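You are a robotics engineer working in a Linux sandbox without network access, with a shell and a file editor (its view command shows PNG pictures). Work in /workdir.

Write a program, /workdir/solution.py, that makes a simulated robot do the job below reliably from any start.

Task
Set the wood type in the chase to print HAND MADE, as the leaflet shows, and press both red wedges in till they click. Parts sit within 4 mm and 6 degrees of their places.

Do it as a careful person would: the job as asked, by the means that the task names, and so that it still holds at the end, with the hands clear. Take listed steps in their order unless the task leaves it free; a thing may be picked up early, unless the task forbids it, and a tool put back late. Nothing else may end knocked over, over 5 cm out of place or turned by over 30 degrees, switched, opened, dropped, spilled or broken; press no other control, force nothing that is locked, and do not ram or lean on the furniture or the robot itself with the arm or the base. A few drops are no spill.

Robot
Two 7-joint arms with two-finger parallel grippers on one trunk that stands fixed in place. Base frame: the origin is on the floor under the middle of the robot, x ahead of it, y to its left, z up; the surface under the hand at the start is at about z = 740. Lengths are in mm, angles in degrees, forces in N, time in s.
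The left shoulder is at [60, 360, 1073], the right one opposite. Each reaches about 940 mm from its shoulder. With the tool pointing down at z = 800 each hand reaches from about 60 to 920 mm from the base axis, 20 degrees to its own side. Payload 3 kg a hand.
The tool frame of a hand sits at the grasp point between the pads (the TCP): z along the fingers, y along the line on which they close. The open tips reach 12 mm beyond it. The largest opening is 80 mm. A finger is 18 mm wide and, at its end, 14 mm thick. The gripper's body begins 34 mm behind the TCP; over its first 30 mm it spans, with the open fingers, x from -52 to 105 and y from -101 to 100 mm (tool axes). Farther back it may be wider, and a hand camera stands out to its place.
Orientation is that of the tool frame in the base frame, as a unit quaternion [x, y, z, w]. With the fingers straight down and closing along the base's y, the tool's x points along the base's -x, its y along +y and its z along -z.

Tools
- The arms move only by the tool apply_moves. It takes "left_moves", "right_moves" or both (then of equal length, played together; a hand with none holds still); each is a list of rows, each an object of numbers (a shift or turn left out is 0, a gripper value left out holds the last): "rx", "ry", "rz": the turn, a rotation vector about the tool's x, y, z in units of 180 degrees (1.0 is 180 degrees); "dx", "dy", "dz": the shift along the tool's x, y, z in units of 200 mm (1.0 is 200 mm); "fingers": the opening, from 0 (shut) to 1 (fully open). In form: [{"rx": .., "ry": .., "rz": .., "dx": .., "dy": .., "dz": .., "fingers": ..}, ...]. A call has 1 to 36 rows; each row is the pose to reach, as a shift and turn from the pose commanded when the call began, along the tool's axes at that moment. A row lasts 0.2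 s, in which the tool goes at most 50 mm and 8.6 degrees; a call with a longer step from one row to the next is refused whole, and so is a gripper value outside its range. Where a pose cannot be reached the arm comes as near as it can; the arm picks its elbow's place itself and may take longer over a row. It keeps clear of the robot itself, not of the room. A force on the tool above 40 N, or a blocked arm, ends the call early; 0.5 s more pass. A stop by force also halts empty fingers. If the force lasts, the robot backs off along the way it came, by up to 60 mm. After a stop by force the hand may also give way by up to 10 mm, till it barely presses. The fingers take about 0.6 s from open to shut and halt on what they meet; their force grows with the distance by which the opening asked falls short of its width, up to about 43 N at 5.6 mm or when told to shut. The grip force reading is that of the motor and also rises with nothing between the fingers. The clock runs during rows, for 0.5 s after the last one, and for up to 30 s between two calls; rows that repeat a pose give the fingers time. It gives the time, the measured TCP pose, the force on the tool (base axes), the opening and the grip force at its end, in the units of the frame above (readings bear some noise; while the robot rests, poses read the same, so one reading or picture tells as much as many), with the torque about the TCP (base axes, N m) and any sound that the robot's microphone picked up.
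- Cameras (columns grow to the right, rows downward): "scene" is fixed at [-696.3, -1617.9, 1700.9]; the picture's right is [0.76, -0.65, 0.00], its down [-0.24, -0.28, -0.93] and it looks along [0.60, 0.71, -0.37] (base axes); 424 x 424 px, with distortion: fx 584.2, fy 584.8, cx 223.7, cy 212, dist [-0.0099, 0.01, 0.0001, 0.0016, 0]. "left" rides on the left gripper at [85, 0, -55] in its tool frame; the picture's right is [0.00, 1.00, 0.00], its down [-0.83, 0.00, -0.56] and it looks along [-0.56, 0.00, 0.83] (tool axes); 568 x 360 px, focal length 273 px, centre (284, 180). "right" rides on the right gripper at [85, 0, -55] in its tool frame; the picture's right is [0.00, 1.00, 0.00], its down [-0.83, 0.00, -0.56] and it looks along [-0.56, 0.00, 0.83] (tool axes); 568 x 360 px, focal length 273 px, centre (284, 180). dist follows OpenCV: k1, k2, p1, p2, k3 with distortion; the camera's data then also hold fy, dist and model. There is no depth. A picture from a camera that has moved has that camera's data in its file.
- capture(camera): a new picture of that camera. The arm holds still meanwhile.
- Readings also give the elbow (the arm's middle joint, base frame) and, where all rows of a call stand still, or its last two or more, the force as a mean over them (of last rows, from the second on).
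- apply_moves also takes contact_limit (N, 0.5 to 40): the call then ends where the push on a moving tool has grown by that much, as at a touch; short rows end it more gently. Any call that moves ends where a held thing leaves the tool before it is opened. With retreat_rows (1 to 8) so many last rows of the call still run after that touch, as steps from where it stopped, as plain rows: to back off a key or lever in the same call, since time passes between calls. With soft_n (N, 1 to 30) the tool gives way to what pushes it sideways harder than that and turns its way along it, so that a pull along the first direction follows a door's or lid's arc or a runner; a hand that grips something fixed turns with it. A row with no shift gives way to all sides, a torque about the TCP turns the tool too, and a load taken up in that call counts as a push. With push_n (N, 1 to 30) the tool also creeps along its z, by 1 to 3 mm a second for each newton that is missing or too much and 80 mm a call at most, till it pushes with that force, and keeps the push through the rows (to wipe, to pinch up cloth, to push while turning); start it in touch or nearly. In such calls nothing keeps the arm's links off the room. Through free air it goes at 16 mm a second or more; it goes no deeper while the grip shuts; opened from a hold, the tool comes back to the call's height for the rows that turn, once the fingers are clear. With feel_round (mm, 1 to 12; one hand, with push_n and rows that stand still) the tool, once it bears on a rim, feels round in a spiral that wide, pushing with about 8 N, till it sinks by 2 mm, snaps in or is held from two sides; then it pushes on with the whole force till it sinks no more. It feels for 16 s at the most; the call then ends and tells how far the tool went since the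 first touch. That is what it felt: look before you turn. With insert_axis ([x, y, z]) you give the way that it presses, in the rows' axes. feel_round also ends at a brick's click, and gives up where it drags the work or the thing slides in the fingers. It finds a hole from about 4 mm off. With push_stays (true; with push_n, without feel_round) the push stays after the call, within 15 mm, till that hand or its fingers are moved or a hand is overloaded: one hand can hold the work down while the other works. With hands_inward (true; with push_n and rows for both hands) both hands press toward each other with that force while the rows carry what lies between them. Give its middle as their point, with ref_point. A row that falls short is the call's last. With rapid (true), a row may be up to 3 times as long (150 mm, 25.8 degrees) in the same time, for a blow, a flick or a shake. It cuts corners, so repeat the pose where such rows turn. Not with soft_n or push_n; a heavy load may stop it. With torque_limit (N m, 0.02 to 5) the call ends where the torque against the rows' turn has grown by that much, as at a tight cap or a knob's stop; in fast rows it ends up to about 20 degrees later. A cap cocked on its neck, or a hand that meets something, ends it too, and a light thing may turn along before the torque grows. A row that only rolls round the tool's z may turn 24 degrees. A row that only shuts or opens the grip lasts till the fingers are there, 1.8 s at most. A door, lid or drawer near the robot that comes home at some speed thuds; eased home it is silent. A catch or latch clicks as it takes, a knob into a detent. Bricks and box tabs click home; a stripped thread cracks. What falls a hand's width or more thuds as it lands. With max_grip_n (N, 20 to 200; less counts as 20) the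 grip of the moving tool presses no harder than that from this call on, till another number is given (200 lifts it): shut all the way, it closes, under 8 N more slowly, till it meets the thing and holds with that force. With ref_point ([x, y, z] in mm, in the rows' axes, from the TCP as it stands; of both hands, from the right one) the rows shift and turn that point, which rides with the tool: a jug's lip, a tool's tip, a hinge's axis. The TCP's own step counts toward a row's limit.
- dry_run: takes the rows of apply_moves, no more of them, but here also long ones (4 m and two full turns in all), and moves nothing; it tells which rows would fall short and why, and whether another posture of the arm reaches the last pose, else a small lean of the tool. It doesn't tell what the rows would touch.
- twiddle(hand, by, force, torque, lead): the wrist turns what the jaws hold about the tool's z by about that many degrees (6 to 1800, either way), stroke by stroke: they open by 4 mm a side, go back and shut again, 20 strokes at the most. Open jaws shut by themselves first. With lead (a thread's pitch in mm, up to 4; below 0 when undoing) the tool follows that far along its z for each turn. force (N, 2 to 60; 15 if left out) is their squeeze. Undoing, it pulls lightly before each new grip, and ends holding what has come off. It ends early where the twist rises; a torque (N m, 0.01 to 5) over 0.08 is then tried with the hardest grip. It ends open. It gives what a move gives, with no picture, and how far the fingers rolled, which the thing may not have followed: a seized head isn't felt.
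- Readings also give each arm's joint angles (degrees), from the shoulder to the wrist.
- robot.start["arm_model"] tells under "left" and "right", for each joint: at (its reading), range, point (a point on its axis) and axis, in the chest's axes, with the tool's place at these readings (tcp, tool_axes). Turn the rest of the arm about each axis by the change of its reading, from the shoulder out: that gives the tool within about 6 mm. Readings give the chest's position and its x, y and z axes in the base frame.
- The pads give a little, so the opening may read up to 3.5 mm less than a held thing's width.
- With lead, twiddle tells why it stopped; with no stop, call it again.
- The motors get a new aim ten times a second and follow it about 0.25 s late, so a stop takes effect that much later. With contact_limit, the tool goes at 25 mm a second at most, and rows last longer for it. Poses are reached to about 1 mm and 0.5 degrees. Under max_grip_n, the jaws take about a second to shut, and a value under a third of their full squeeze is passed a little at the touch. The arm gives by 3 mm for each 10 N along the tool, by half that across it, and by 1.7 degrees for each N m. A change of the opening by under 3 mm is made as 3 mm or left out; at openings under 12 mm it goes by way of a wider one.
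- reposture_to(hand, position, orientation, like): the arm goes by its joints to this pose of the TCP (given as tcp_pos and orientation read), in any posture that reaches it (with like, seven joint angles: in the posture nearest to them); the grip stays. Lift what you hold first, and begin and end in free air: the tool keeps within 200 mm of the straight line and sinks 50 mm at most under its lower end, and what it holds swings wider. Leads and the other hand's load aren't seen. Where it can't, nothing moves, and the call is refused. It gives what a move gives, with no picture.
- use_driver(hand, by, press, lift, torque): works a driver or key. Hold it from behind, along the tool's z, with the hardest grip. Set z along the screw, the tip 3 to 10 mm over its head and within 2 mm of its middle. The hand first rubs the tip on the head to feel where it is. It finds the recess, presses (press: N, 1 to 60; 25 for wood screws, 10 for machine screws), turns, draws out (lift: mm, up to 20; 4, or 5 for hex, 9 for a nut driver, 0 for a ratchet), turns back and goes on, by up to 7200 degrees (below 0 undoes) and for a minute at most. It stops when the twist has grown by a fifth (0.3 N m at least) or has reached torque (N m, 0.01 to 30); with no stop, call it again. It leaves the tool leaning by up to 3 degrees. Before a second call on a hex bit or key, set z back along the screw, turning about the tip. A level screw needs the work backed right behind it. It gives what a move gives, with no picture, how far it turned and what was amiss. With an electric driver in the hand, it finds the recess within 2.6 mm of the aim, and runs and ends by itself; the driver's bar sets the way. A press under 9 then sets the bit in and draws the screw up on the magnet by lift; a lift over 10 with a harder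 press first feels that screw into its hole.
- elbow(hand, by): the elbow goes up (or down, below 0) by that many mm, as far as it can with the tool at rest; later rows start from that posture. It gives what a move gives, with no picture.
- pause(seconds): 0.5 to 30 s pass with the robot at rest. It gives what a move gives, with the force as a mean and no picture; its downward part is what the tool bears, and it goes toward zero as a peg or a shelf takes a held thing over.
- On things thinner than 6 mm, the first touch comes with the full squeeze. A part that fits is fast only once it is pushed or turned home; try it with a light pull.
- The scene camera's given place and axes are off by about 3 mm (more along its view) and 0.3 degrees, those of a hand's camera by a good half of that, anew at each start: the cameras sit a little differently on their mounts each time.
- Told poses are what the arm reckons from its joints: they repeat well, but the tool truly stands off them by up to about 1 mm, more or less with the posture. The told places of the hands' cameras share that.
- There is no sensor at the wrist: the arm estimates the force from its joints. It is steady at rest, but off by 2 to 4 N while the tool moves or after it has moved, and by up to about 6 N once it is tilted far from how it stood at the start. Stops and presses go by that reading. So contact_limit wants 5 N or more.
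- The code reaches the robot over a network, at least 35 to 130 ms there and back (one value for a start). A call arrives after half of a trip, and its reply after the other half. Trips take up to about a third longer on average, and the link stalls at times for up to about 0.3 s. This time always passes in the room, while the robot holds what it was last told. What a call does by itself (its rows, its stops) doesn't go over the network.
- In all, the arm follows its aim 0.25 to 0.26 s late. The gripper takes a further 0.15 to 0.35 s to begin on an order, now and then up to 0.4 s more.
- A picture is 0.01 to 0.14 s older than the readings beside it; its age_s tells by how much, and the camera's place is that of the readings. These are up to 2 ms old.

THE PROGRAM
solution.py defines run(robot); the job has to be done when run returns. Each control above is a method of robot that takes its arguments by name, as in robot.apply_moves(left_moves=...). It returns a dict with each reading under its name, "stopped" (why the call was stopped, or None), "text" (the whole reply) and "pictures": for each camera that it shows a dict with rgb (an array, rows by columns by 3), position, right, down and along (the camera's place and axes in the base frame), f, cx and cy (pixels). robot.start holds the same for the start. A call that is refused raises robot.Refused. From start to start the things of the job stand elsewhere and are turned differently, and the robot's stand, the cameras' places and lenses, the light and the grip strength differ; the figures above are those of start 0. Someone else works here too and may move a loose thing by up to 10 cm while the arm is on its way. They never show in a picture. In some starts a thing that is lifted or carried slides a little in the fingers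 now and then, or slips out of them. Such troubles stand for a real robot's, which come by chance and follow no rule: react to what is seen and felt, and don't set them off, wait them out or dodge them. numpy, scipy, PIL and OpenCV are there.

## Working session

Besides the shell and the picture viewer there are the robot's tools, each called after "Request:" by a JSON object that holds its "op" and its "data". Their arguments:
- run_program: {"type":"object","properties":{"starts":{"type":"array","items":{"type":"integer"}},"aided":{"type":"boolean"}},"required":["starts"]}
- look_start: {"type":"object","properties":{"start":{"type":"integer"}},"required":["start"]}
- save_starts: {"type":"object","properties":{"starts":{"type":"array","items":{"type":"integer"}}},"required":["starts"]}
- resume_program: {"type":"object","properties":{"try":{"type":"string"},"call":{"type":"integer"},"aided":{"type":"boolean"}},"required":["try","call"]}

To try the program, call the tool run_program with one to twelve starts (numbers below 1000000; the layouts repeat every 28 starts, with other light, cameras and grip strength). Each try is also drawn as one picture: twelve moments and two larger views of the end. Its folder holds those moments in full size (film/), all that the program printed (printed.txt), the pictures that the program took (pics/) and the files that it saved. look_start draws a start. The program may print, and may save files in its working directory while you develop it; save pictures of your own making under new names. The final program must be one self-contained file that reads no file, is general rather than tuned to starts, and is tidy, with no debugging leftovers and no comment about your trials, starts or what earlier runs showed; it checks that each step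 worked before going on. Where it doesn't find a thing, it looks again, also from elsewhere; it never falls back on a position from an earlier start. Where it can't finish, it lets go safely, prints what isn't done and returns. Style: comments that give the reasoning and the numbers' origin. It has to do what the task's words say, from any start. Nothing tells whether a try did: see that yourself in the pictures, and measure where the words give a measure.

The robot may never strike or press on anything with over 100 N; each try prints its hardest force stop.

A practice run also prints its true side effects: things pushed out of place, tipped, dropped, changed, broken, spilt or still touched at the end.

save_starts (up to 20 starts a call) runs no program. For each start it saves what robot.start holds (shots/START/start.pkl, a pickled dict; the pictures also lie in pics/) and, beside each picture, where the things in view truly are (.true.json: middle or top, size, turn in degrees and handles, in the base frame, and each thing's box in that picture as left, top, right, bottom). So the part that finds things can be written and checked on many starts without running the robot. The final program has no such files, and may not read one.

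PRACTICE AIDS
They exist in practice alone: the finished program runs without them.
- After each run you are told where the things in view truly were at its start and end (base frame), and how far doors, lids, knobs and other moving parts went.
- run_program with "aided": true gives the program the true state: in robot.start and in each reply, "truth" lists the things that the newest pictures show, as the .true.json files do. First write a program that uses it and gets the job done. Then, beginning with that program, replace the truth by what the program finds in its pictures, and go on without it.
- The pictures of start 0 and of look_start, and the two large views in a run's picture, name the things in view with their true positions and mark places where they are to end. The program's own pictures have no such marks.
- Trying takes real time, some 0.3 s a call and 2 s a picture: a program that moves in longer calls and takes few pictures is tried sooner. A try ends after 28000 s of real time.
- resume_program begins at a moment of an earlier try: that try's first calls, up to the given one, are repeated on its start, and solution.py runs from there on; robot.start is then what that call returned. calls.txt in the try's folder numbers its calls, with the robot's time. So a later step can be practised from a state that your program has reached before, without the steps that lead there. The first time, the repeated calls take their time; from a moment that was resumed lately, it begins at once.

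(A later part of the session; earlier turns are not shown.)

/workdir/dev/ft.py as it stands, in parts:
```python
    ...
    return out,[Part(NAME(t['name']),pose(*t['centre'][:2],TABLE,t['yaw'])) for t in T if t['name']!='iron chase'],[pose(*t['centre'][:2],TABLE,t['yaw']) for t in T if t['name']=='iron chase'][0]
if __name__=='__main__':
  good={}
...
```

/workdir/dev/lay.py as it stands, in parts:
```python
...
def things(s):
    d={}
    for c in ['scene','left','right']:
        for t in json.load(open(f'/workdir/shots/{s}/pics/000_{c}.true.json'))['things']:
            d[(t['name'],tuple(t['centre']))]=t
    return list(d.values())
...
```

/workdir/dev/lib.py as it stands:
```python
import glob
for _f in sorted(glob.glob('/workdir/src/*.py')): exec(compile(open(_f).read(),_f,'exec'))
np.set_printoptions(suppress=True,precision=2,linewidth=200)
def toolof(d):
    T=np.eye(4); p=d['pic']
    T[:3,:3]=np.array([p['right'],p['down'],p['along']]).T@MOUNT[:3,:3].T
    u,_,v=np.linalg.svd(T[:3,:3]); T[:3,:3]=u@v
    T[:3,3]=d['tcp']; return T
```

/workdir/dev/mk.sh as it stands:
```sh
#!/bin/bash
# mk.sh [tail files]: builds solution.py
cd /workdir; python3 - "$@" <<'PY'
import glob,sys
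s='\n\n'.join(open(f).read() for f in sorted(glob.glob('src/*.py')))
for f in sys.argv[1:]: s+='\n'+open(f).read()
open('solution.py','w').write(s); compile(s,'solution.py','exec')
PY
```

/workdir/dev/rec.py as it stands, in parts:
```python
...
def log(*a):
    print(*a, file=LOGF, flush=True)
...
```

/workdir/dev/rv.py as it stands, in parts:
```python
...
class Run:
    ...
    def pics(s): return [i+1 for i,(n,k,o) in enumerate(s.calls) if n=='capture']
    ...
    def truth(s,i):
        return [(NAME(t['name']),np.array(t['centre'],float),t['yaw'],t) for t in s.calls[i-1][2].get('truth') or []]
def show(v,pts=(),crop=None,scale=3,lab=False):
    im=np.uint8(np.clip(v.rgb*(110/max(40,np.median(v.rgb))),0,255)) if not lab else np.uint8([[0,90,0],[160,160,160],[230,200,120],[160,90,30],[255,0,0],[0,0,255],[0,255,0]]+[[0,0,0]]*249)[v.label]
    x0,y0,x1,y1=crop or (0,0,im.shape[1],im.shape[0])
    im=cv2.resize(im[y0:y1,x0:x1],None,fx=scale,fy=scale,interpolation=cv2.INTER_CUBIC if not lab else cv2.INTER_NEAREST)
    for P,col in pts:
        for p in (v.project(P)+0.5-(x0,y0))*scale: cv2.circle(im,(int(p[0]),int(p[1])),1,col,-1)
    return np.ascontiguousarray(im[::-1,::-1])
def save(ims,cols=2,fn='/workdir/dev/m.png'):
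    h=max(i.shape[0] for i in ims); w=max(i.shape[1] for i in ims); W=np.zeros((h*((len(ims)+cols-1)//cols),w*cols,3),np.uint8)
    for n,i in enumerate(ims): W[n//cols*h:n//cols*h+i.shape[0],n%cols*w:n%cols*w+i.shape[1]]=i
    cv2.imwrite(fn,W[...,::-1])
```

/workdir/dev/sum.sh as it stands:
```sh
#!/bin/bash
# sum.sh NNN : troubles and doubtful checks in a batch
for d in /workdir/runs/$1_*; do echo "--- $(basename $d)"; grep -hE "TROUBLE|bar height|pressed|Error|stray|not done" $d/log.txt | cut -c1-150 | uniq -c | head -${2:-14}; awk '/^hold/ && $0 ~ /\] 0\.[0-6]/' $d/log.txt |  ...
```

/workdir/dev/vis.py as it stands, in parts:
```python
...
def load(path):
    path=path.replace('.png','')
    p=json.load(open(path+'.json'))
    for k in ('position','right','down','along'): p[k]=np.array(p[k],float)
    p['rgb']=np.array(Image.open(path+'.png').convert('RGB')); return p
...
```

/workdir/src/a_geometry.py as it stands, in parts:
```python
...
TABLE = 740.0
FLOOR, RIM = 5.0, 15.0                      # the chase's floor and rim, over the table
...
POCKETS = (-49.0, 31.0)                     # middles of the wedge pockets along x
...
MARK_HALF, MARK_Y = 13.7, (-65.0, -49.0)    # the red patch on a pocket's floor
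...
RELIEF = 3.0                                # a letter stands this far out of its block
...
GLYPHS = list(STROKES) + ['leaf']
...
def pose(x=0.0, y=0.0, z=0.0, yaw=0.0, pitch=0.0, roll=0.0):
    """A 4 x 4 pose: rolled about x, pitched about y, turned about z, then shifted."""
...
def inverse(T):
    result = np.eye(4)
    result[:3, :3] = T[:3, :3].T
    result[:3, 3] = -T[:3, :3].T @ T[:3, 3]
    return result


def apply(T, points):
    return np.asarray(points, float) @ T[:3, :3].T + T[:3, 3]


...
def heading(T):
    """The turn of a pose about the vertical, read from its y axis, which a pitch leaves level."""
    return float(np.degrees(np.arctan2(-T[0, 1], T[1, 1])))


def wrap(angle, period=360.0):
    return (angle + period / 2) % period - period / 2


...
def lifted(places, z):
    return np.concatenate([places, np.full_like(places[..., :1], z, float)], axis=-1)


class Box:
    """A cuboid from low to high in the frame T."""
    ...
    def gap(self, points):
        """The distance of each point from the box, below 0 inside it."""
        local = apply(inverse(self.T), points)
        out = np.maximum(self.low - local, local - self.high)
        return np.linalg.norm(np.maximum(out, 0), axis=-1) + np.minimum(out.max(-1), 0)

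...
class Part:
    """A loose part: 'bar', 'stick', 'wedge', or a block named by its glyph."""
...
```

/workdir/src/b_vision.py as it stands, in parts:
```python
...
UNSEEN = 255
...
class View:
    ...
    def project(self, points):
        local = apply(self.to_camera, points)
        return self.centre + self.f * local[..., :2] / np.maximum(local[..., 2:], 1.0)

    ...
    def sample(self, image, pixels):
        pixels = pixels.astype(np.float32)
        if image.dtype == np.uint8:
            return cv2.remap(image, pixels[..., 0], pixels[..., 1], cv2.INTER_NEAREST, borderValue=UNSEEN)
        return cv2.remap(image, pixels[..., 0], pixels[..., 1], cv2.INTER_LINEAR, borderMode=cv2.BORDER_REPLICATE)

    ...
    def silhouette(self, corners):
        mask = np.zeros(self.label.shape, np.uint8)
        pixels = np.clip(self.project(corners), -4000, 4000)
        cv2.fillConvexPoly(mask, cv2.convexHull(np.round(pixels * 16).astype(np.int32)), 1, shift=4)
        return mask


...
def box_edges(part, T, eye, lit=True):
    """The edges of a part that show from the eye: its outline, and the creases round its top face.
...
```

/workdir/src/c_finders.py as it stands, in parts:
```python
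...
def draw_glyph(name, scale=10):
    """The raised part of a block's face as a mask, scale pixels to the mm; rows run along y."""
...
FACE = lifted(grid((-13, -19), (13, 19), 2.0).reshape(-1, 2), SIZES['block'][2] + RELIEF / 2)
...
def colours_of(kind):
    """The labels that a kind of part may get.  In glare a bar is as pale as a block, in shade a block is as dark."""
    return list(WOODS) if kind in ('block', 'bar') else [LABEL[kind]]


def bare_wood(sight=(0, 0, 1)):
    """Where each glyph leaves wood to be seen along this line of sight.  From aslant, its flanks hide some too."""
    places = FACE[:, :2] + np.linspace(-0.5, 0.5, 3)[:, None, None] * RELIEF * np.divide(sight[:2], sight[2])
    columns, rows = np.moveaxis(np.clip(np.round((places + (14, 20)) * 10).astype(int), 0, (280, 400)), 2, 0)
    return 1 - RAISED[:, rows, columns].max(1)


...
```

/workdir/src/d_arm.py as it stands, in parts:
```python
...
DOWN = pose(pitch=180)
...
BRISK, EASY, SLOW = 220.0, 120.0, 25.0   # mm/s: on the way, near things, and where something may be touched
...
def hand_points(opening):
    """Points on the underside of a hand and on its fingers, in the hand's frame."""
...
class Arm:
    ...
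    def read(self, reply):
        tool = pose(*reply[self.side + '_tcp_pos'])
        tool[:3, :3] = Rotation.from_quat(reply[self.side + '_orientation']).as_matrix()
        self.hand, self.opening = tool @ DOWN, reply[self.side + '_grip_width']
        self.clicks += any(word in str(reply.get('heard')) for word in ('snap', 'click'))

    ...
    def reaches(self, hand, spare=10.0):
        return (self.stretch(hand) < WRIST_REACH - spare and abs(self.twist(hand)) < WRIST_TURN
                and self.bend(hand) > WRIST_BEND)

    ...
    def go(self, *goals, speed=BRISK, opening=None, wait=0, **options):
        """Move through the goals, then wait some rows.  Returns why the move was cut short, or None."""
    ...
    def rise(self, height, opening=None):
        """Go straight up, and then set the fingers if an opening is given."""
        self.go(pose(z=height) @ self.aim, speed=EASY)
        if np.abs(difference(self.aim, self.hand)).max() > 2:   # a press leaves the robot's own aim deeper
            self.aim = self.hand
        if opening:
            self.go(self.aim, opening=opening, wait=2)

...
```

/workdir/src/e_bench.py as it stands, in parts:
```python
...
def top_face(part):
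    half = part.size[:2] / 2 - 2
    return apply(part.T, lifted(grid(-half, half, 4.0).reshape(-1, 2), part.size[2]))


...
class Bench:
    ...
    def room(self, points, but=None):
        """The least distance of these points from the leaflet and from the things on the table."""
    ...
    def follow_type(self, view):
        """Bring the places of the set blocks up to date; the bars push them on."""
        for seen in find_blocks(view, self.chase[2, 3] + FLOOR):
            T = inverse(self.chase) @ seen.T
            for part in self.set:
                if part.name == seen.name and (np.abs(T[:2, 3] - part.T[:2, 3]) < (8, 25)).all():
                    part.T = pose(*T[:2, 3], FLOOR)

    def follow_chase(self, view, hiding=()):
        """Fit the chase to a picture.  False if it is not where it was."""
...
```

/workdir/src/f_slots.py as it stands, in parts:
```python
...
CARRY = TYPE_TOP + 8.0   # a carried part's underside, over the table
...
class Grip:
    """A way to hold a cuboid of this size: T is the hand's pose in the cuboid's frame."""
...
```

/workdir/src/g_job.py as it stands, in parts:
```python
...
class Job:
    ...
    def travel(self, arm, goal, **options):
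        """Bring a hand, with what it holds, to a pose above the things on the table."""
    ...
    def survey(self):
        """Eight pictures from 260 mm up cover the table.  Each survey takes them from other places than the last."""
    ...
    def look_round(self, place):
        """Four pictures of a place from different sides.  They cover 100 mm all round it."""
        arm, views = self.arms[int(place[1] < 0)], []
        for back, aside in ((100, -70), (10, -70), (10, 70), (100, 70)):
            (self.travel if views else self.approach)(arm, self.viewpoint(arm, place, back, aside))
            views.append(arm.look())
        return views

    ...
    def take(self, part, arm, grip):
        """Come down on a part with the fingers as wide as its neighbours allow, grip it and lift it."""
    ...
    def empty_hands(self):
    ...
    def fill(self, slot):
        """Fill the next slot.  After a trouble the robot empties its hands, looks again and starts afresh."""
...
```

```bash
cd /workdir && cat > src/c_stray.py <<'EOF'
# A part may rest on any of its faces.  The plain parts look the same on opposite ones, and a bar can't stay on end.
LIES = [pose(), pose(roll=90), pose(pitch=90), pose(roll=-90), pose(pitch=-90), pose(pitch=180)]
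LIE_COUNT = {'bar': 2, 'stick': 2, 'wedge': 3, 'block': 6}


def surface(part):
    """Points all over a part, from its middle; each one's normal times its area; and whether it has the part's hue."""
    rows = []
    for axis, side in itertools.product(range(3), (-1, 1)):
        if part.kind == 'block' and (axis, side) == (2, 1):
            rows += [(point - (0, 0, part.size[2] / 2), (0, 0, 4), bare)
                     for point, bare in zip(FACE, bare_wood()[GLYPHS.index(part.name)])]
            continue
        ticks = [(np.arange(count) + 0.5) / count - 0.5 for count in np.minimum(part.size // 3.5, 24)]
        ticks[axis] = [side / 2]
        points = np.array(list(itertools.product(*ticks))) * part.size
        normal = np.eye(3)[axis] * side * part.size.prod() / part.size[axis] / len(points)
        rows += [(point, normal, 1) for point in points]
    return [np.float32(column) for column in zip(*rows)]


def foresee(view, kind, known, chase):
    """Where a picture should show the hue of this kind of part, if it held nothing but the known things."""
    boxes = [part.box(relief=False) for part in known if colours_of(part.kind) == colours_of(kind)]
    boxes += [Box(chase, (x - MARK_HALF, MARK_Y[0], FLOOR), (x + MARK_HALF, MARK_Y[1], FLOOR))
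              for x in POCKETS if kind == 'wedge']
    image = np.zeros(view.label.shape, np.uint8)
    for box in boxes:
        image |= view.silhouette(box.corners())
    for block in (part for part in known if part.kind == 'block'):
        glyph = np.argwhere(draw_glyph(block.name, 3))[:, ::-1] / 3 - block.size[:2] / 2
        for z in block.size[2] + np.linspace(0, RELIEF, 3):
            pixels = np.round(view.project(apply(block.T, lifted(glyph, z)))).astype(int)
            columns, rows = np.clip(pixels, 0, np.array(image.shape[::-1]) - 1).T
            image[rows, columns] = 0
    return image


def find_stray(views, part, known, chase):
    """A part that lies anyhow, within 70 mm of where it was last: its pose, and a score of 1 at best.

    A pose scores by how much better the pictures agree with it than with the known things alone.  For each face
    that may be up, poses are drawn at random, and then again and again round the best ones.
    """
    points, normals, coloured = surface(part)
    maps = []
    for view in views:
        seen = np.where(np.isin(view.label, colours_of(part.kind)), 1, -1) * (view.label != UNSEEN)
        seen[[0, -1]] = seen[:, [0, -1]] = 0
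        maps.append(np.float32(np.dstack([seen, seen * foresee(view, part.kind, known, chase)])))
    corners = np.array(list(itertools.product((-0.5, 0.5), repeat=3))) * part.size

    def gains(turns, middles, blur):
        total = whole = 0
        for view, seen in zip(views, maps):
            local = np.float32(view.to_camera[:3, :3] @ turns), np.float32(apply(view.to_camera, middles))
            rays = points @ local[0].transpose(0, 2, 1) + local[1][:, None]
            seen = view.sample(cv2.GaussianBlur(seen, (0, 0), blur), view.centre + view.f * rays[..., :2] / rays[..., 2:])
            sight = np.einsum('nij,ni->nj', local[0], -local[1] / np.linalg.norm(local[1], axis=1, keepdims=True))
            areas = np.maximum(sight @ normals.T, 0)
            total, whole = total + (areas * (coloured * seen[..., 0] - seen[..., 1])).sum(1), whole + areas.sum(1)
        return total, total / whole

    def height(turns):
        return TABLE - (turns[:, 2] @ corners.T).min(1)

    random, found = np.random.default_rng(0), []
    for lie in LIES[:LIE_COUNT[part.kind]]:
        count = 6000
        turns = Rotation.from_euler('ZYX', random.uniform(-1, 1, (count, 3)) * (180, 15, 15), degrees=True)
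        turns = turns.as_matrix() @ lie[:3, :3]
        middles = np.c_[part.T[:2, 3] + random.uniform(-70, 70, (count, 2)), height(turns) + random.uniform(0, 28, count)]
        for spread, kept in zip(np.geomspace(5, 0.4, 16), np.geomspace(150, 8, 16).astype(int)):
            best = np.argsort(-gains(turns, middles, 0.7 + 0.4 * spread)[0])[:kept]
            best = np.resize(best, 700)
            steps = spread * random.normal(size=(700, 6)) * (np.arange(700) >= kept)[:, None]
            turns = turns[best] @ Rotation.from_rotvec(steps[:, 3:] * 55 / swept, degrees=True).as_matrix()
            middles = middles[best] + steps[:, :3]
            middles[:, 2] = np.maximum(middles[:, 2], height(turns))
        gain, share = gains(turns, middles, 0.7)
        best, T = gain.argmax(), pose()
        T[:3, :3], T[:3, 3] = turns[best], middles[best]
        found.append((gain[best], share[best], T @ pose(z=-part.size[2] / 2)))
    return found
EOF
sed -i "s/    random, found = np.random.default_rng(0), \[\]/    swept = np.sqrt(part.size @ part.size - part.size ** 2) \/ 2   # how far the corners lie from each axis\n    random, found = np.random.default_rng(0), []/" src/c_stray.py
cat > dev/t2.py <<'EOF'

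# development: lets parts fall on purpose, to gather pictures of strays
import random as _random
def trial(robot):
    job = Job(robot); rnd = _random.Random(int(robot.start['left_tcp_pos'][0] * 100))
    job.survey()
    for slot in job.slots[:rnd.choice([5, 7, 9, 12])]:
        job.fill(slot)
    bench = job.bench
    for n in range(7):
        cands = [p for p in bench.loose if p.name not in 'TL']
        rnd.shuffle(cands)
        cands.sort(key=lambda p: (p.kind != ['bar', 'block', 'wedge', 'block', 'block', 'wedge', 'bar'][n]))
        for part in cands:
            holds = [h for h in job.holds(part, [Grip(part.size, 11, t, 0, 0, 0) for t in ((90, 270) if part.kind == 'wedge' else (0, 180))])]
            if not holds: continue
            arm, grip = holds[0]
            for _ in range(30):
                T = bench.chase @ pose(rnd.uniform(-100, 100), rnd.uniform(-85, 85), CARRY, rnd.uniform(0, 360))
                if arm.reaches(T @ grip.T, 20) and bench.room(apply(T, top_face(Part(part.name, pose(z=-part.size[2]))))) > 3 and bench.leaflet.gap(apply(T @ grip.T, hand_points(80))).min() > 20: break
            else: continue
            try:
                part = job.sight(part, arm, grip)
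                if not part: break
                job.take(part, arm, grip); job.travel(arm, T @ grip.T, speed=EASY)
                arm.go(arm.aim, opening=grip.span + 30, wait=2); arm.load = None; arm.rise(60)
            except Trouble as e:
                log('TROUBLE', e); job.empty_hands(); job.sought = None; break
            part.T = T
            first = len(REC.calls)
            views = job.look_round(T[:2, 3] + (rnd.uniform(-25, 25), rnd.uniform(-25, 25)))
            for v in views: bench.follow_chase(v); bench.follow_type(v)
            known = bench.loose + [Part(p.name, bench.chase @ p.T) for p in bench.set]
            pickle.dump((part.name, T, first, len(REC.calls), [(p.name, p.T) for p in known], bench.chase), open('stray%d.pkl' % n, 'wb'))
            f = max(find_stray(views, part, known, bench.chase), key=lambda f: f[0])
            log('stray', part.name, '%.2f' % f[1], apply(f[2], (0, 0, 10)), f[2][2, :3])
            bench.loose.append(Part(part.name, f[2])); bench.loose[-1].name = part.name
            bench.set.append(Part(part.name, inverse(bench.chase) @ f[2])); bench.loose.pop(); job.sought = None
            break
EOF
dev/mk.sh dev/rec.py dev/t2.py; cat > dev/x7.py <<'EOF'
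from rv import *
import time
r=Run('015_start6'); ids=[i for i in r.pics() if 168<i<180][:4]; views=[r.view(i) for i in ids]; print(ids)
tr=r.truth(ids[0]); print([(t[0],t[1],t[2]) for t in tr if t[0]=='leaf'])
t=time.time(); F=find_stray(views,Part('leaf',pose(612,191,776)),[Part('T',pose(675,115,740))],pose(621,-54,740,-89)); print(time.time()-t)
for g,s,T in F: print('%.0f %.2f'%(g,s),apply(T,(0,0,11.5)),T[2,:3],heading(T))
EOF
cd dev; python3 x7.py
```

```text
[172, 174, 176, 178]
[('leaf', array([616., 232., 752.]), -114.0), ('leaf', array([666.,  11., 757.]), -88.0)]
7.3178794384002686
3619 0.68 [615.98 231.07 751.8 ] [0.02 0.   1.  ] -113.88054725111591
3404 0.63 [616.14 230.82 752.18] [-0.    0.03  1.  ] 66.33662087130735
3619 0.68 [615.96 231.18 751.64] [ 0.   -0.01  1.  ] -113.23484731528058
2768 0.51 [615.91 231.32 750.43] [ 0.07 -0.05 -1.  ] -112.43704444783332
3619 0.68 [615.83 231.12 751.82] [ 0.02 -0.    1.  ] -114.08378845615934
2772 0.51 [615.94 231.33 750.61] [ 0.07 -0.05 -1.  ] -112.7810904511389
```

Request:
{"op": "run_program", "data": {"starts": [1,3,5,9,10,11], "aided": true}}

```text
start 1: the program ran to its end; ended at 526 s after 358 calls; force stops 0; side effects: none; picture: runs/016_start1/film.png
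truly, at the start (base frame, mm): iron chase middle [577.0, -14.0, 747.0], turned -91.0 degrees; letter h block middle [667.0, -169.0, 752.0], turned 0.0 degrees; letter a block middle [862.0, -309.0, 752.0], turned -90.0 degrees; letter n block middle [765.0, 13.0, 752.0], turned -89.0 degrees; letter d block middle [544.0, -403.0, 752.0], turned -124.0 degrees; leaf block middle [501.0, 295.0, 752.0], turned -62.0 degrees; leaf block middle [442.0, -163.0, 752.0], turned -111.0 degrees; letter m block middle [544.0, -212.0, 752.0], turned -157.0 degrees; letter d block middle [419.0, -22.0, 752.0], turned 60.0 degrees; letter e block middle [577.0, 230.0, 752.0], turned 89.0 degrees; spacing bar middle [710.0, 170.0, 749.0], turned 85.0 degrees; spacing bar middle [677.0, 399.0, 749.0], turned -123.0 degrees; side stick middle [742.0, -181.0, 749.0], turned 79.0 degrees; locking wedge middle [735.0, -282.0, 750.0], turned -170.0 degrees; locking wedge middle [681.0, -376.0, 750.0], turned 83.0 degrees; letter l block middle [545.0, -301.0, 752.0], turned -93.0 degrees
truly, at the end (base frame, mm): iron chase middle [577.0, -14.0, 747.0], turned -91.0 degrees; letter h block middle [623.0, -63.0, 757.0], turned 89.0 degrees; letter a block middle [548.0, -6.0, 757.0], turned -91.0 degrees; letter n block middle [624.0, -7.0, 757.0], turned -91.0 degrees; letter d block middle [624.0, 21.0, 757.0], turned -91.0 degrees; leaf block middle [547.0, -62.0, 757.0], turned -91.0 degrees; leaf block middle [625.0, 49.0, 757.0], turned -91.0 degrees; letter m block middle [547.0, -34.0, 757.0], turned -91.0 degrees; letter a block middle [623.0, -35.0, 757.0], turned -91.0 degrees; letter d block middle [548.0, 22.0, 757.0], turned -91.0 degrees; letter e block middle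 [549.0, 50.0, 757.0], turned -91.0 degrees; spacing bar middle [596.0, -7.0, 754.0], turned 89.0 degrees; spacing bar middle [658.0, 43.0, 771.0], turned 21.0 degrees; side stick middle [577.0, -85.0, 754.0], turned -1.0 degrees; locking wedge middle [647.0, -170.0, 750.0], turned -152.0 degrees; locking wedge middle [714.0, -16.0, 749.0], turned -57.0 degrees

start 3: the program ran to its end; ended at 555 s after 350 calls; force stops 0; side effects: none; picture: runs/016_start3/film.png
truly, at the start (base frame, mm): iron chase middle [487.0, -80.0, 747.0], turned 77.0 degrees; letter h block middle [830.0, 200.0, 752.0], turned 91.0 degrees; letter a block middle [642.0, -347.0, 752.0], turned -129.0 degrees; letter n block middle [706.0, 279.0, 752.0], turned -127.0 degrees; letter d block middle [563.0, -533.0, 752.0], turned 100.0 degrees; leaf block middle [368.0, 204.0, 752.0], turned -54.0 degrees; leaf block middle [631.0, -459.0, 752.0], turned -21.0 degrees; letter m block middle [687.0, -270.0, 752.0], turned 84.0 degrees; letter a block middle [504.0, 147.0, 752.0], turned -11.0 degrees; letter d block middle [760.0, -126.0, 752.0], turned -132.0 degrees; letter e block middle [437.0, 88.0, 752.0], turned -77.0 degrees; spacing bar middle [718.0, 204.0, 749.0], turned 159.0 degrees; spacing bar middle [654.0, -73.0, 749.0], turned -83.0 degrees; side stick middle [754.0, -383.0, 749.0], turned -102.0 degrees; locking wedge middle [720.0, -22.0, 750.0], turned 101.0 degrees; locking wedge middle [631.0, -241.0, 750.0], turned 59.0 degrees
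truly, at the end (base frame, mm): iron chase middle [487.0, -80.0, 747.0], turned 77.0 degrees; letter h block middle [453.0, -23.0, 757.0], turned 77.0 degrees; letter a block middle [516.0, -95.0, 757.0], turned 77.0 degrees; letter n block middle [441.0, -78.0, 757.0], turned -103.0 degrees; letter d block middle [435.0, -105.0, 757.0], turned 77.0 degrees; leaf block middle [527.0, -40.0, 757.0], turned 77.0 degrees; leaf block middle [429.0, -133.0, 757.0], turned 78.0 degrees; letter m block middle [520.0, -67.0, 757.0], turned 77.0 degrees; letter a block middle [447.0, -50.0, 757.0], turned 77.0 degrees; letter d block middle [508.0, -121.0, 757.0], turned 77.0 degrees; letter e block middle [503.0, -149.0, 757.0], turned 77.0 degrees; spacing bar middle [364.0, -110.0, 749.0], turned 80.0 degrees; spacing bar middle [468.0, -84.0, 754.0], turned -102.0 degrees; side stick middle [503.0, -11.0, 754.0], turned -13.0 degrees; locking wedge middle [389.0, -102.0, 762.0], turned 170.0 degrees; locking wedge middle [471.0, -247.0, 749.0], turned 42.0 degrees

start 5: the program ran to its end; ended at 430 s after 273 calls; force stops 0; side effects: none; picture: runs/016_start5/film.png
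truly, at the start (base frame, mm): iron chase middle [438.0, 175.0, 747.0], turned -178.0 degrees; letter h block middle [685.0, 152.0, 752.0], turned -4.0 degrees; letter a block middle [763.0, -20.0, 752.0], turned 162.0 degrees; letter n block middle [417.0, 309.0, 752.0], turned -17.0 degrees; letter d block middle [535.0, -55.0, 752.0], turned -77.0 degrees; leaf block middle [486.0, 406.0, 752.0], turned -178.0 degrees; leaf block middle [564.0, -130.0, 752.0], turned -73.0 degrees; letter m block middle [690.0, -8.0, 752.0], turned -167.0 degrees; letter a block middle [641.0, 308.0, 752.0], turned 14.0 degrees; letter d block middle [370.0, -126.0, 752.0], turned -105.0 degrees; letter e block middle [791.0, 146.0, 752.0], turned -14.0 degrees; spacing bar middle [690.0, 396.0, 749.0], turned 163.0 degrees; spacing bar middle [754.0, 286.0, 749.0], turned 172.0 degrees; side stick middle [737.0, -197.0, 749.0], turned 66.0 degrees; locking wedge middle [652.0, 67.0, 750.0], turned -17.0 degrees; locking wedge middle [575.0, 80.0, 750.0], turned -58.0 degrees
truly, at the end (base frame, mm): iron chase middle [438.0, 175.0, 747.0], turned -178.0 degrees; letter h block middle [392.0, 127.0, 757.0], turned 2.0 degrees; letter a block middle [427.0, 144.0, 780.0], turned 25.0 degrees; letter n block middle [448.0, 129.0, 757.0], turned 2.0 degrees; letter d block middle [476.0, 130.0, 757.0], turned -178.0 degrees; leaf block middle [504.0, 131.0, 757.0], turned -178.0 degrees; leaf block middle [389.0, 203.0, 757.0], turned -178.0 degrees; letter m block middle [417.0, 205.0, 757.0], turned -178.0 degrees; letter a block middle [420.0, 128.0, 757.0], turned -178.0 degrees; letter d block middle [449.0, 243.0, 767.0], turned -148.0 degrees; letter e block middle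 [484.0, 184.0, 767.0], turned -141.0 degrees; spacing bar middle [447.0, 157.0, 754.0], turned 2.0 degrees; spacing bar middle [597.0, 262.0, 749.0], turned -151.0 degrees; side stick middle [367.0, 172.0, 754.0], turned 92.0 degrees; locking wedge middle [344.0, 182.0, 765.0], turned -92.0 degrees; locking wedge middle [487.0, 216.0, 755.0], turned -42.0 degrees

start 9: the program ran to its end; ended at 512 s after 316 calls; force stops 0; side effects: none; picture: runs/016_start9/film.png
truly, at the start (base frame, mm): iron chase middle [437.0, 26.0, 747.0], turned 62.0 degrees; letter h block middle [595.0, 258.0, 752.0], turned -35.0 degrees; letter a block middle [463.0, -141.0, 752.0], turned -113.0 degrees; letter n block middle [674.0, 34.0, 752.0], turned -65.0 degrees; letter d block middle [711.0, -342.0, 752.0], turned 90.0 degrees; leaf block middle [541.0, 360.0, 752.0], turned -111.0 degrees; leaf block middle [713.0, 113.0, 752.0], turned -58.0 degrees; letter m block middle [666.0, -79.0, 752.0], turned 50.0 degrees; letter a block middle [669.0, 331.0, 752.0], turned 93.0 degrees; letter d block middle [742.0, -150.0, 752.0], turned 152.0 degrees; letter e block middle [479.0, 314.0, 752.0], turned 162.0 degrees; spacing bar middle [684.0, 228.0, 749.0], turned -94.0 degrees; spacing bar middle [794.0, 307.0, 749.0], turned 153.0 degrees; side stick middle [663.0, -232.0, 749.0], turned 120.0 degrees; locking wedge middle [583.0, -57.0, 750.0], turned -113.0 degrees; locking wedge middle [553.0, -215.0, 750.0], turned -123.0 degrees
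truly, at the end (base frame, mm): iron chase middle [437.0, 27.0, 747.0], turned 62.0 degrees; letter h block middle [419.0, 91.0, 757.0], turned 62.0 degrees; letter a block middle [406.0, 66.0, 757.0], turned 62.0 degrees; letter n block middle [392.0, 41.0, 757.0], turned -118.0 degrees; letter d block middle [416.0, -68.0, 767.0], turned -140.0 degrees; leaf block middle [366.0, -8.0, 757.0], turned 62.0 degrees; leaf block middle [486.0, 55.0, 757.0], turned 62.0 degrees; letter m block middle [473.0, 30.0, 757.0], turned 62.0 degrees; letter a block middle [441.0, 157.0, 758.0], turned -28.0 degrees; letter d block middle [379.0, 17.0, 757.0], turned 62.0 degrees; letter e block middle [547.0, 138.0, 752.0], turned -34.0 degrees; spacing bar middle [417.0, 28.0, 754.0], turned -118.0 degrees; spacing bar middle [455.0, -82.0, 764.0], turned 37.0 degrees; side stick middle [471.0, 89.0, 754.0], turned 152.0 degrees; locking wedge middle [440.0, 17.0, 760.0], turned 82.0 degrees; locking wedge middle [465.0, 74.0, 776.0], turned 19.0 degrees

start 10: the program ran to its end; ended at 421 s after 254 calls; force stops 0; side effects: none; picture: runs/016_start10/film.png
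truly, at the start (base frame, mm): iron chase middle [555.0, 23.0, 747.0], turned -29.0 degrees; letter h block middle [616.0, 365.0, 752.0], turned -82.0 degrees; letter a block middle [610.0, -197.0, 752.0], turned 175.0 degrees; letter n block middle [623.0, 192.0, 752.0], turned 73.0 degrees; letter d block middle [780.0, -364.0, 752.0], turned -125.0 degrees; leaf block middle [739.0, 98.0, 752.0], turned 148.0 degrees; leaf block middle [754.0, 8.0, 752.0], turned 127.0 degrees; letter m block middle [699.0, -148.0, 752.0], turned -153.0 degrees; letter a block middle [777.0, 230.0, 752.0], turned -25.0 degrees; letter d block middle [669.0, -244.0, 752.0], turned -143.0 degrees; letter e block middle [819.0, 95.0, 752.0], turned 161.0 degrees; spacing bar middle [751.0, 351.0, 749.0], turned -69.0 degrees; spacing bar middle [860.0, 277.0, 749.0], turned -57.0 degrees; side stick middle [867.0, -362.0, 749.0], turned -68.0 degrees; locking wedge middle [805.0, -107.0, 750.0], turned 69.0 degrees; locking wedge middle [839.0, -24.0, 750.0], turned 10.0 degrees
truly, at the end (base frame, mm): iron chase middle [556.0, 23.0, 747.0], turned -29.0 degrees; letter h block middle [620.0, 40.0, 757.0], turned -29.0 degrees; letter a block middle [595.0, 53.0, 757.0], turned -29.0 degrees; letter n block middle [571.0, 67.0, 757.0], turned -29.0 degrees; letter d block middle [510.0, 15.0, 757.0], turned -29.0 degrees; leaf block middle [522.0, 95.0, 757.0], turned -29.0 degrees; leaf block middle [582.0, -28.0, 757.0], turned -29.0 degrees; letter m block middle [558.0, -14.0, 757.0], turned -29.0 degrees; letter a block middle [534.0, 0.0, 757.0], turned -29.0 degrees; letter d block middle [547.0, 81.0, 757.0], turned -29.0 degrees; letter e block middle [485.0,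 28.0, 757.0], turned -29.0 degrees; spacing bar middle [557.0, 43.0, 754.0], turned -29.0 degrees; spacing bar middle [860.0, 277.0, 749.0], turned -57.0 degrees; side stick middle [618.0, -11.0, 754.0], turned 61.0 degrees; locking wedge middle [500.0, 58.0, 772.0], turned 1.0 degrees; locking wedge middle [839.0, -24.0, 750.0], turned 10.0 degrees

start 11: the program ran to its end; ended at 436 s after 271 calls; force stops 0; side effects: none; picture: runs/016_start11/film.png
truly, at the start (base frame, mm): iron chase middle [440.0, 62.0, 747.0], turned 88.0 degrees; letter h block middle [742.0, 125.0, 752.0], turned 28.0 degrees; letter a block middle [830.0, -283.0, 752.0], turned -79.0 degrees; letter n block middle [703.0, 10.0, 752.0], turned -148.0 degrees; letter d block middle [676.0, -171.0, 752.0], turned -173.0 degrees; leaf block middle [633.0, 399.0, 752.0], turned 107.0 degrees; leaf block middle [787.0, -51.0, 752.0], turned 139.0 degrees; letter m block middle [631.0, -347.0, 752.0], turned 25.0 degrees; letter a block middle [568.0, 353.0, 752.0], turned 178.0 degrees; letter d block middle [482.0, -147.0, 752.0], turned 20.0 degrees; letter e block middle [522.0, 205.0, 752.0], turned 41.0 degrees; spacing bar middle [718.0, 235.0, 749.0], turned 116.0 degrees; spacing bar middle [445.0, 439.0, 749.0], turned -33.0 degrees; side stick middle [617.0, 51.0, 749.0], turned -98.0 degrees; locking wedge middle [731.0, -102.0, 750.0], turned -14.0 degrees; locking wedge middle [481.0, -211.0, 750.0], turned 154.0 degrees
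truly, at the end (base frame, mm): iron chase middle [440.0, 63.0, 747.0], turned 88.0 degrees; letter h block middle [395.0, 112.0, 757.0], turned 88.0 degrees; letter a block middle [533.0, 24.0, 761.0], turned -138.0 degrees; letter n block middle [393.0, 56.0, 757.0], turned -92.0 degrees; letter d block middle [497.0, 93.0, 766.0], turned -2.0 degrees; leaf block middle [391.0, -1.0, 757.0], turned 88.0 degrees; letter m block middle [452.0, 86.0, 765.0], turned -141.0 degrees; letter a block middle [394.0, 84.0, 757.0], turned 88.0 degrees; letter d block middle [392.0, 28.0, 757.0], turned 88.0 degrees; letter e block middle [475.0, 37.0, 757.0], turned -179.0 degrees; spacing bar middle [421.0, 55.0, 754.0], turned 88.0 degrees; spacing bar middle [443.0, -11.0, 768.0], turned -74.0 degrees; side stick middle [442.0, 134.0, 754.0], turned -2.0 degrees; locking wedge middle [731.0, -102.0, 750.0], turned -13.0 degrees; locking wedge middle [405.0, 22.0, 779.0], turned 131.0 degrees; letter t block middle [625.0, 215.0, 752.0], turned -88.0 degrees
```

```bash
cd /workdir && cat > dev/st.py <<'EOF'
from rv import *
import glob,os,time,sys
def cases(pat='016*'):
    out=[]
    for run in sorted(glob.glob('/workdir/runs/'+pat)):
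        fn='/tmp/st_%s.pkl'%os.path.basename(run)
        if not os.path.exists(fn):
            r=Run(os.path.basename(run)); D=[]
            for f in sorted(glob.glob(run+'/stray*.pkl')):
                name,T,a,b,known,chase=pickle.load(open(f,'rb'))
                ids=[i for i in r.pics() if a<i<=b]; views=[r.view(i) for i in ids]
                tr=[t for i in ids for t in r.truth(i) if t[0]==name]
                t=min(tr,key=lambda t:np.linalg.norm(t[1][:2]-T[:2,3])+100*any(k==name and np.linalg.norm(t[1]-apply(K,(0,0,10)))<5 for k,K in known))
                D.append((run[-7:]+f[-5],name,T,views,known,chase,t))
            pickle.dump(D,open(fn,'wb'))
        out+=pickle.load(open(fn,'rb'))
    return out
if __name__=='__main__':
  ims=[]; C=cases(); sel=list(map(int,sys.argv[1:])) or range(len(C))
  for n in sel:
    tag,name,T,views,known,chase,t=C[n]
    p=Part(name,T); F=find_stray(views,p,[Part(*k) for k in known],chase); F.sort(key=lambda f:-f[0]); g,s,Tf=F[0]
    mid=apply(Tf,(0,0,(p.size[2]+3*(p.kind=='block'))/2)); tilt=np.degrees(np.arccos(Tf[2,2]))
    print(n,tag,name,'%.2f'%s,'err',(mid-t[1]).round(1),'z%.0f tilt %.0f/%s'%(t[1][2],tilt,t[3]['tilt']),'yaw %.0f'%wrap(heading(Tf)-t[2],180),' '.join('%.0f:%.0f'%(f[0],np.degrees(np.arccos(f[2][2,2]))) for f in F),flush=True)
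    v=views[1]; c=v.project(mid).astype(int); x0,y0=np.clip(c-75,0,(568-150,360-150))
    im=show(v,[(apply(Tf,box_edges(p,Tf,v.eye).points[::2]),(255,255,0))],(x0,y0,x0+150,y0+150),1.5); cv2.putText(im,str(n),(2,14),0,0.5,(255,255,255)); ims.append(im)
  save(ims,7)
EOF
dev/sum.sh 016 30 | grep -v "^ *1 stray"; cd dev; timeout 570 python3 st.py
```

```text
--- 016_start1
      1 TROUBLE stick the fingers closed to 0.0 mm
--- 016_start10
--- 016_start11
      1 TROUBLE stopped in row 2 (right hand): the held thing left the tool; the commanded pose is now the measured one
--- 016_start3
      1 TROUBLE leaf it has slid too far in the fingers
--- 016_start5
      1 TROUBLE stopped in row 9 (left hand): the held thing left the tool; the commanded pose is now the measured one
--- 016_start9
      1 TROUBLE leaf it is no longer where it was
      1 TROUBLE stopped in row 12 (right hand): the held thing left the tool; the commanded pose is now the measured one
0 _start10 bar 0.72 err [ 0.8  0.4 -0.2] z771 tilt 21/19 yaw -3 7959:21 7955:92
1 _start11 wedge 0.89 err [0.5 1.  0.6] z750 tilt 1/180 yaw -1 2671:1 2669:1 2428:90
2 _start12 wedge 0.87 err [0.6 0.4 0.2] z749 tilt 91/90 yaw -16 3052:91 3051:89 3006:0
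3 start100 wedge 0.94 err [ 0.9 -0.6 -1.2] z772 tilt 29/32 yaw 4 3141:29 3138:29 3126:108
4 start110 bar 0.74 err [ 0.8 -1.1 -1.2] z776 tilt 0/3 yaw -1 8121:0 8034:96
5 start111 E 0.95 err [ 1.2 -0.5  0.2] z757 tilt 172/180 yaw -3 5335:172 5334:171 5334:175 5333:173 5199:115 5197:114
6 start112 wedge 0.86 err [1.5 0.7 1.8] z779 tilt 6/0 yaw 1 2701:6 2699:5 2699:5
7 start113 D 0.83 err [ -31.2 -128.    -6.5] z766 tilt 71/86 yaw 43 3975:71 3966:73 3958:71 3890:112 3597:87 3589:88
8 start114 M 0.79 err [44.9  6.8  4. ] z765 tilt 93/90 yaw 41 3600:93 3600:93 3596:94 3534:89 3526:91 3375:160
9 start116 A 0.80 err [ 0.6 -0.5 -4.2] z761 tilt 156/27 yaw -7 4455:156 4371:153 4239:158 4189:27 4130:134 3856:97
10 _start30 bar 0.93 err [1.1 0.6 1.7] z749 tilt 90/0 yaw 85 10867:90 10867:91
11 _start31 wedge 0.91 err [0.4 1.3 0.3] z762 tilt 27/26 yaw -3 2792:27 2792:152 2792:155
12 _start32 wedge 0.88 err [0.4 0.5 0.1] z749 tilt 90/90 yaw -84 2883:90 2880:89 2807:0
13 _start51 D 0.64 err [ 1.8 -0.1 -1.1] z767 tilt 1/0 yaw -0 3493:1 3451:175 3450:175 3447:175 3209:110 3208:111
14 _start52 wedge 0.90 err [ 1.7 -0.6  2. ] z765 tilt 174/0 yaw -1 2698:174 2696:6 2695:173
15 _start53 E 0.32 err [ 0.5 -1.6 -0.8] z779 tilt 21/13 yaw 3 1736:21 1567:173 1566:172 1563:172 1533:167 1375:157
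16 _start54 A 0.61 err [ 62.9  36.7 -16. ] z780 tilt 126/0 yaw 24 3395:126 3395:125 3361:122 3321:143 3319:143 2743:48
17 _start55 wedge 0.68 err [ 2.4 -0.9  3. ] z755 tilt 7/0 yaw 0 2069:7 2068:173 2067:7
18 _start90 bar 0.92 err [0.6 0.6 1.1] z764 tilt 89/0 yaw 25 11513:89 11431:1
19 _start91 E 0.99 err [-0.2  0.2 -0. ] z752 tilt 171/180 yaw 0 5376:171 5376:171 5375:171 5374:172 5358:167 5048:151
20 _start92 wedge 0.87 err [-0.3 -0.2  0.9] z776 tilt 10/4 yaw -1 2551:10 2550:170 2545:11
21 _start94 A 0.70 err [-0.5 -0.3 -1.7] z758 tilt 160/23 yaw 2 3829:160 3829:160 3777:170 3731:21 3682:166 3507:126
22 _start95 wedge 0.92 err [-0.7  0.4  2. ] z760 tilt 90/90 yaw 33 2419:90 2302:84 2302:95
23 _start96 D 0.67 err [ 0.5  0.  -4. ] z767 tilt 168/0 yaw 1 3845:168 3841:167 3841:168 3764:128 3762:126 3761:128
```

View /workdir/dev/m.png

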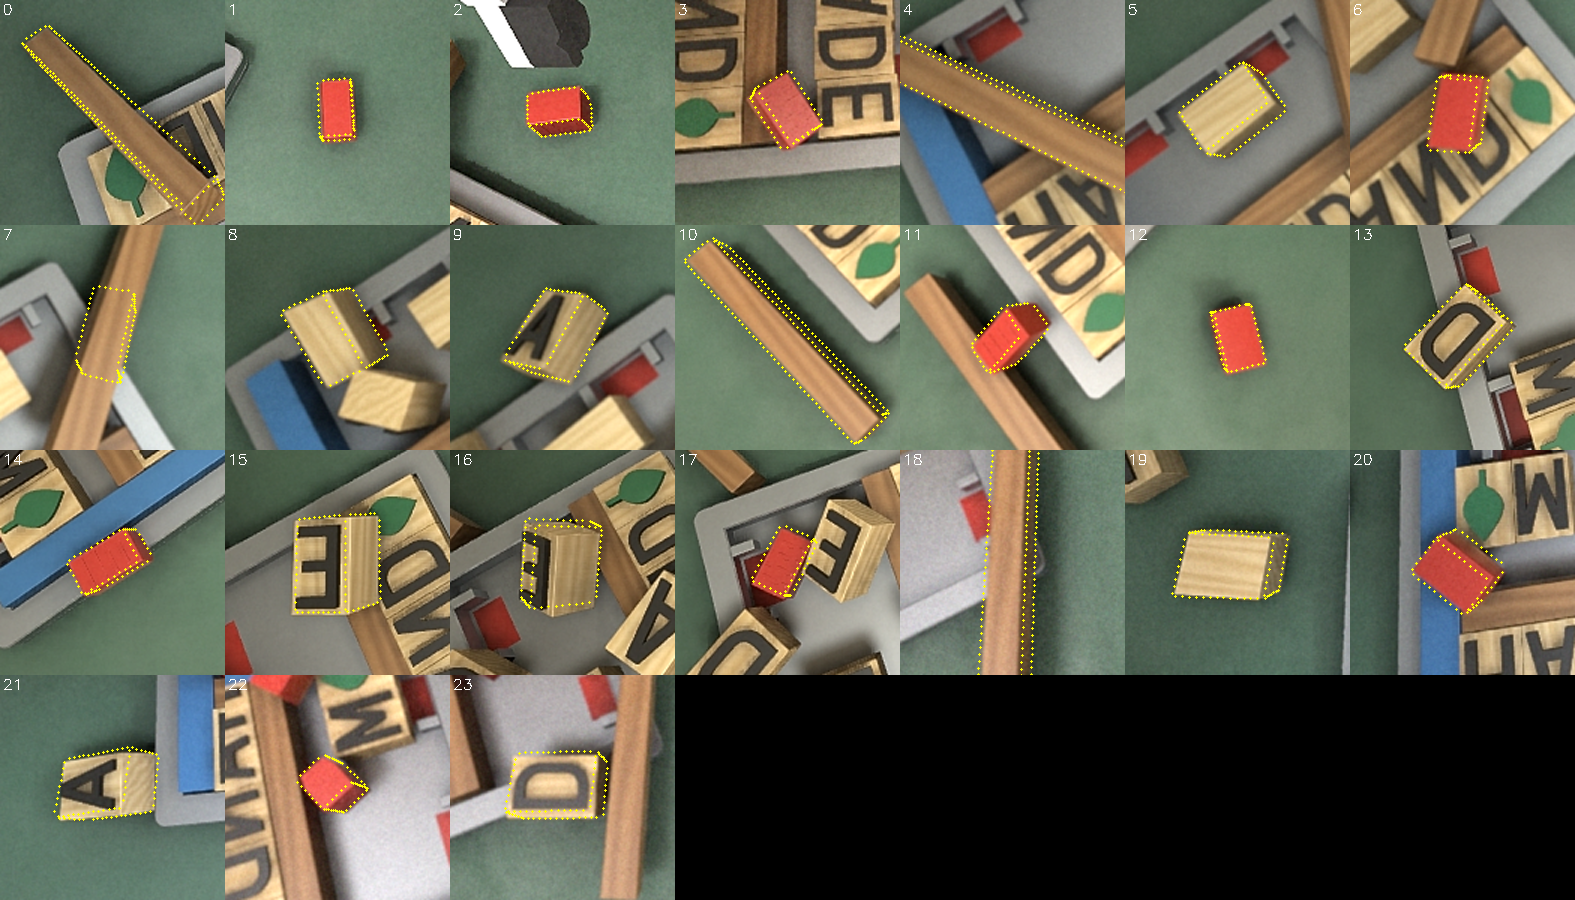

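```bash
cd /workdir/dev && cat > x8.py <<'EOF'
from st import *
C=cases(); ims=[]
for n in (1,2,12,14,22):
    tag,name,T,views,known,chase,t=C[n]
    for v in views:
        c=v.project(t[1]).astype(int); x0,y0=np.clip(c-30,0,(568-60,360-60)); ims.append(show(v,(),(x0,y0,x0+60,y0+60),3))
r=Run('015_start0')
for i in r.pics():
    v=r.view(i); H=v.tool@DOWN
    for t in r.truth(i):
        if t[0]=='wedge' and np.linalg.norm(t[1][:2]-H[:2,3])<15 and len(ims)<26:
            c=v.project(t[1]).astype(int); x0,y0=np.clip(c-55,0,(568-110,360-110)); ims.append(show(v,(),(x0,y0,x0+110,y0+110),180/110))
for n in (9,23):
    tag,name,T,views,known,chase,t=C[n]; v=views[1]
    c=v.project(t[1]).astype(int); x0,y0=np.clip(c-45,0,(568-90,360-90)); ims.append(show(v,(),(x0,y0,x0+90,y0+90),2,lab=True))
    v.label[v.wood<0.6*cv2.morphologyEx(v.wood,cv2.MORPH_CLOSE,np.ones((11,11)))]=1
    ims.append(show(v,(),(x0,y0,x0+90,y0+90),2,lab=True))
save(ims,8)
EOF
python3 x8.py
```

```text
(no output)
```

View /workdir/dev/m.png

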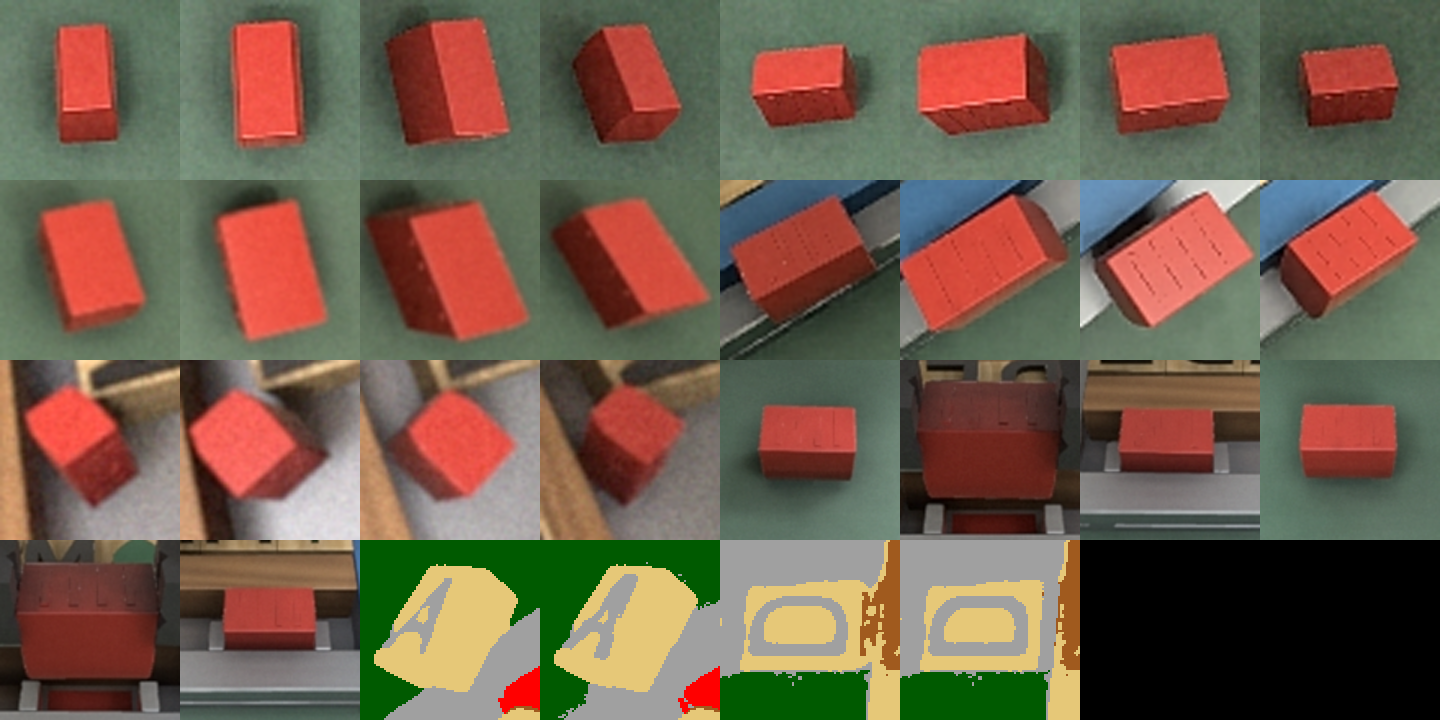

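```bash
cd /workdir && python3 - <<'EOF'
s=open('src/c_stray.py').read()
s=s.replace("""        seen = np.where(np.isin(view.label, colours_of(part.kind)), 1, -1) * (view.label != UNSEEN)
""","""        # Blur lends a bright part's hue to the dark pixels beside it; its true outline is at half its strength.
        strength = np.abs(view.wood)
        seen = np.isin(view.label, colours_of(part.kind)) & (strength > 0.45 * cv2.dilate(strength, np.ones((5, 5))))
        seen = np.where(seen, 1, -1) * (view.label != UNSEEN)
""")
open('src/c_stray.py','w').write(s)
EOF
cd dev; timeout 570 python3 st.py 0 1 2 3 4 5 6 9 10 11 12 13 14 15 17 18 19 20 21 22 23 | cut -c1-140
```

```text
0 _start10 bar 0.72 err [0.4 0.5 0.2] z771 tilt 20/19 yaw -2 7757:20 7757:20
1 _start11 wedge 0.87 err [0.4 1.  0.6] z750 tilt 0/180 yaw -1 2617:0 2369:90 2002:94
2 _start12 wedge 0.85 err [0.2 0.3 0.7] z749 tilt 86/90 yaw -4 2984:86 2984:93 2942:0
3 start100 wedge 0.93 err [ 0.5 -0.5 -1.3] z772 tilt 32/32 yaw 9 3086:32 3083:149 3057:104
4 start110 bar 0.74 err [ 1.  -1.  -0.8] z776 tilt 179/3 yaw -1 8086:179 8084:2
5 start111 E 0.94 err [ 1.1 -0.4  0. ] z757 tilt 175/180 yaw 2 5204:175 5202:176 5201:175 5174:174 5045:110 5043:109
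6 start112 wedge 0.85 err [1.3 0.4 1.9] z779 tilt 5/0 yaw 1 2667:5 2665:4 2470:31
9 start116 A 0.71 err [ 1.  -0.1 -0.6] z761 tilt 26/27 yaw -8 3942:26 3777:96 3774:96 3753:97 3751:96 3284:95
10 _start30 bar 0.89 err [1.1 1.  0.5] z749 tilt 88/0 yaw 14 10273:88 10142:3
11 _start31 wedge 0.89 err [ 0.6  1.1 -0.1] z762 tilt 25/26 yaw -2 2705:25 2703:25 2701:26
12 _start32 wedge 0.86 err [ 0.3 -0.   0.1] z749 tilt 90/90 yaw 83 2839:90 2836:90 2768:0
13 _start51 D 0.53 err [ 1.7 -0.2 -0.9] z767 tilt 0/0 yaw 0 2906:0 2343:177 2341:178 1976:161 1910:116 1688:134
14 _start52 wedge 0.83 err [ 1.5 -0.6  1.5] z765 tilt 7/0 yaw 0 2465:7 2461:173 2319:101
15 _start53 E 0.32 err [ 0.7 -1.3 -1. ] z779 tilt 19/13 yaw 2 1720:19 1214:170 1212:169 1212:170 1084:161 1020:122
17 _start55 wedge 0.60 err [ 2.1 -0.6  1.7] z755 tilt 8/0 yaw -0 1808:8 1807:8 1678:127
18 _start90 bar 0.91 err [0.8 0.6 0.8] z764 tilt 89/0 yaw 19 11435:89 11420:0
19 _start91 E 0.97 err [-0.7 -0.  -0.1] z752 tilt 175/180 yaw -0 5209:175 5208:176 5208:176 5207:175 5206:176 4643:119
20 _start92 wedge 0.83 err [-0.4 -0.4  0.6] z776 tilt 10/4 yaw -1 2443:10 2442:10 2440:9
21 _start94 A 0.64 err [-0.2  0.3 -0.1] z758 tilt 21/23 yaw 0 3348:21 3347:21 2916:161 2911:161 2910:161 2674:163
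22 _start95 wedge 0.89 err [-0.3  0.3  1.4] z760 tilt 91/90 yaw 31 2328:91 2327:91 2327:90
23 _start96 D 0.61 err [ 0.4 -0.5 -1.2] z767 tilt 4/0 yaw -0 3378:4 3141:172 3140:172 3136:172 3135:173 2920:116
```

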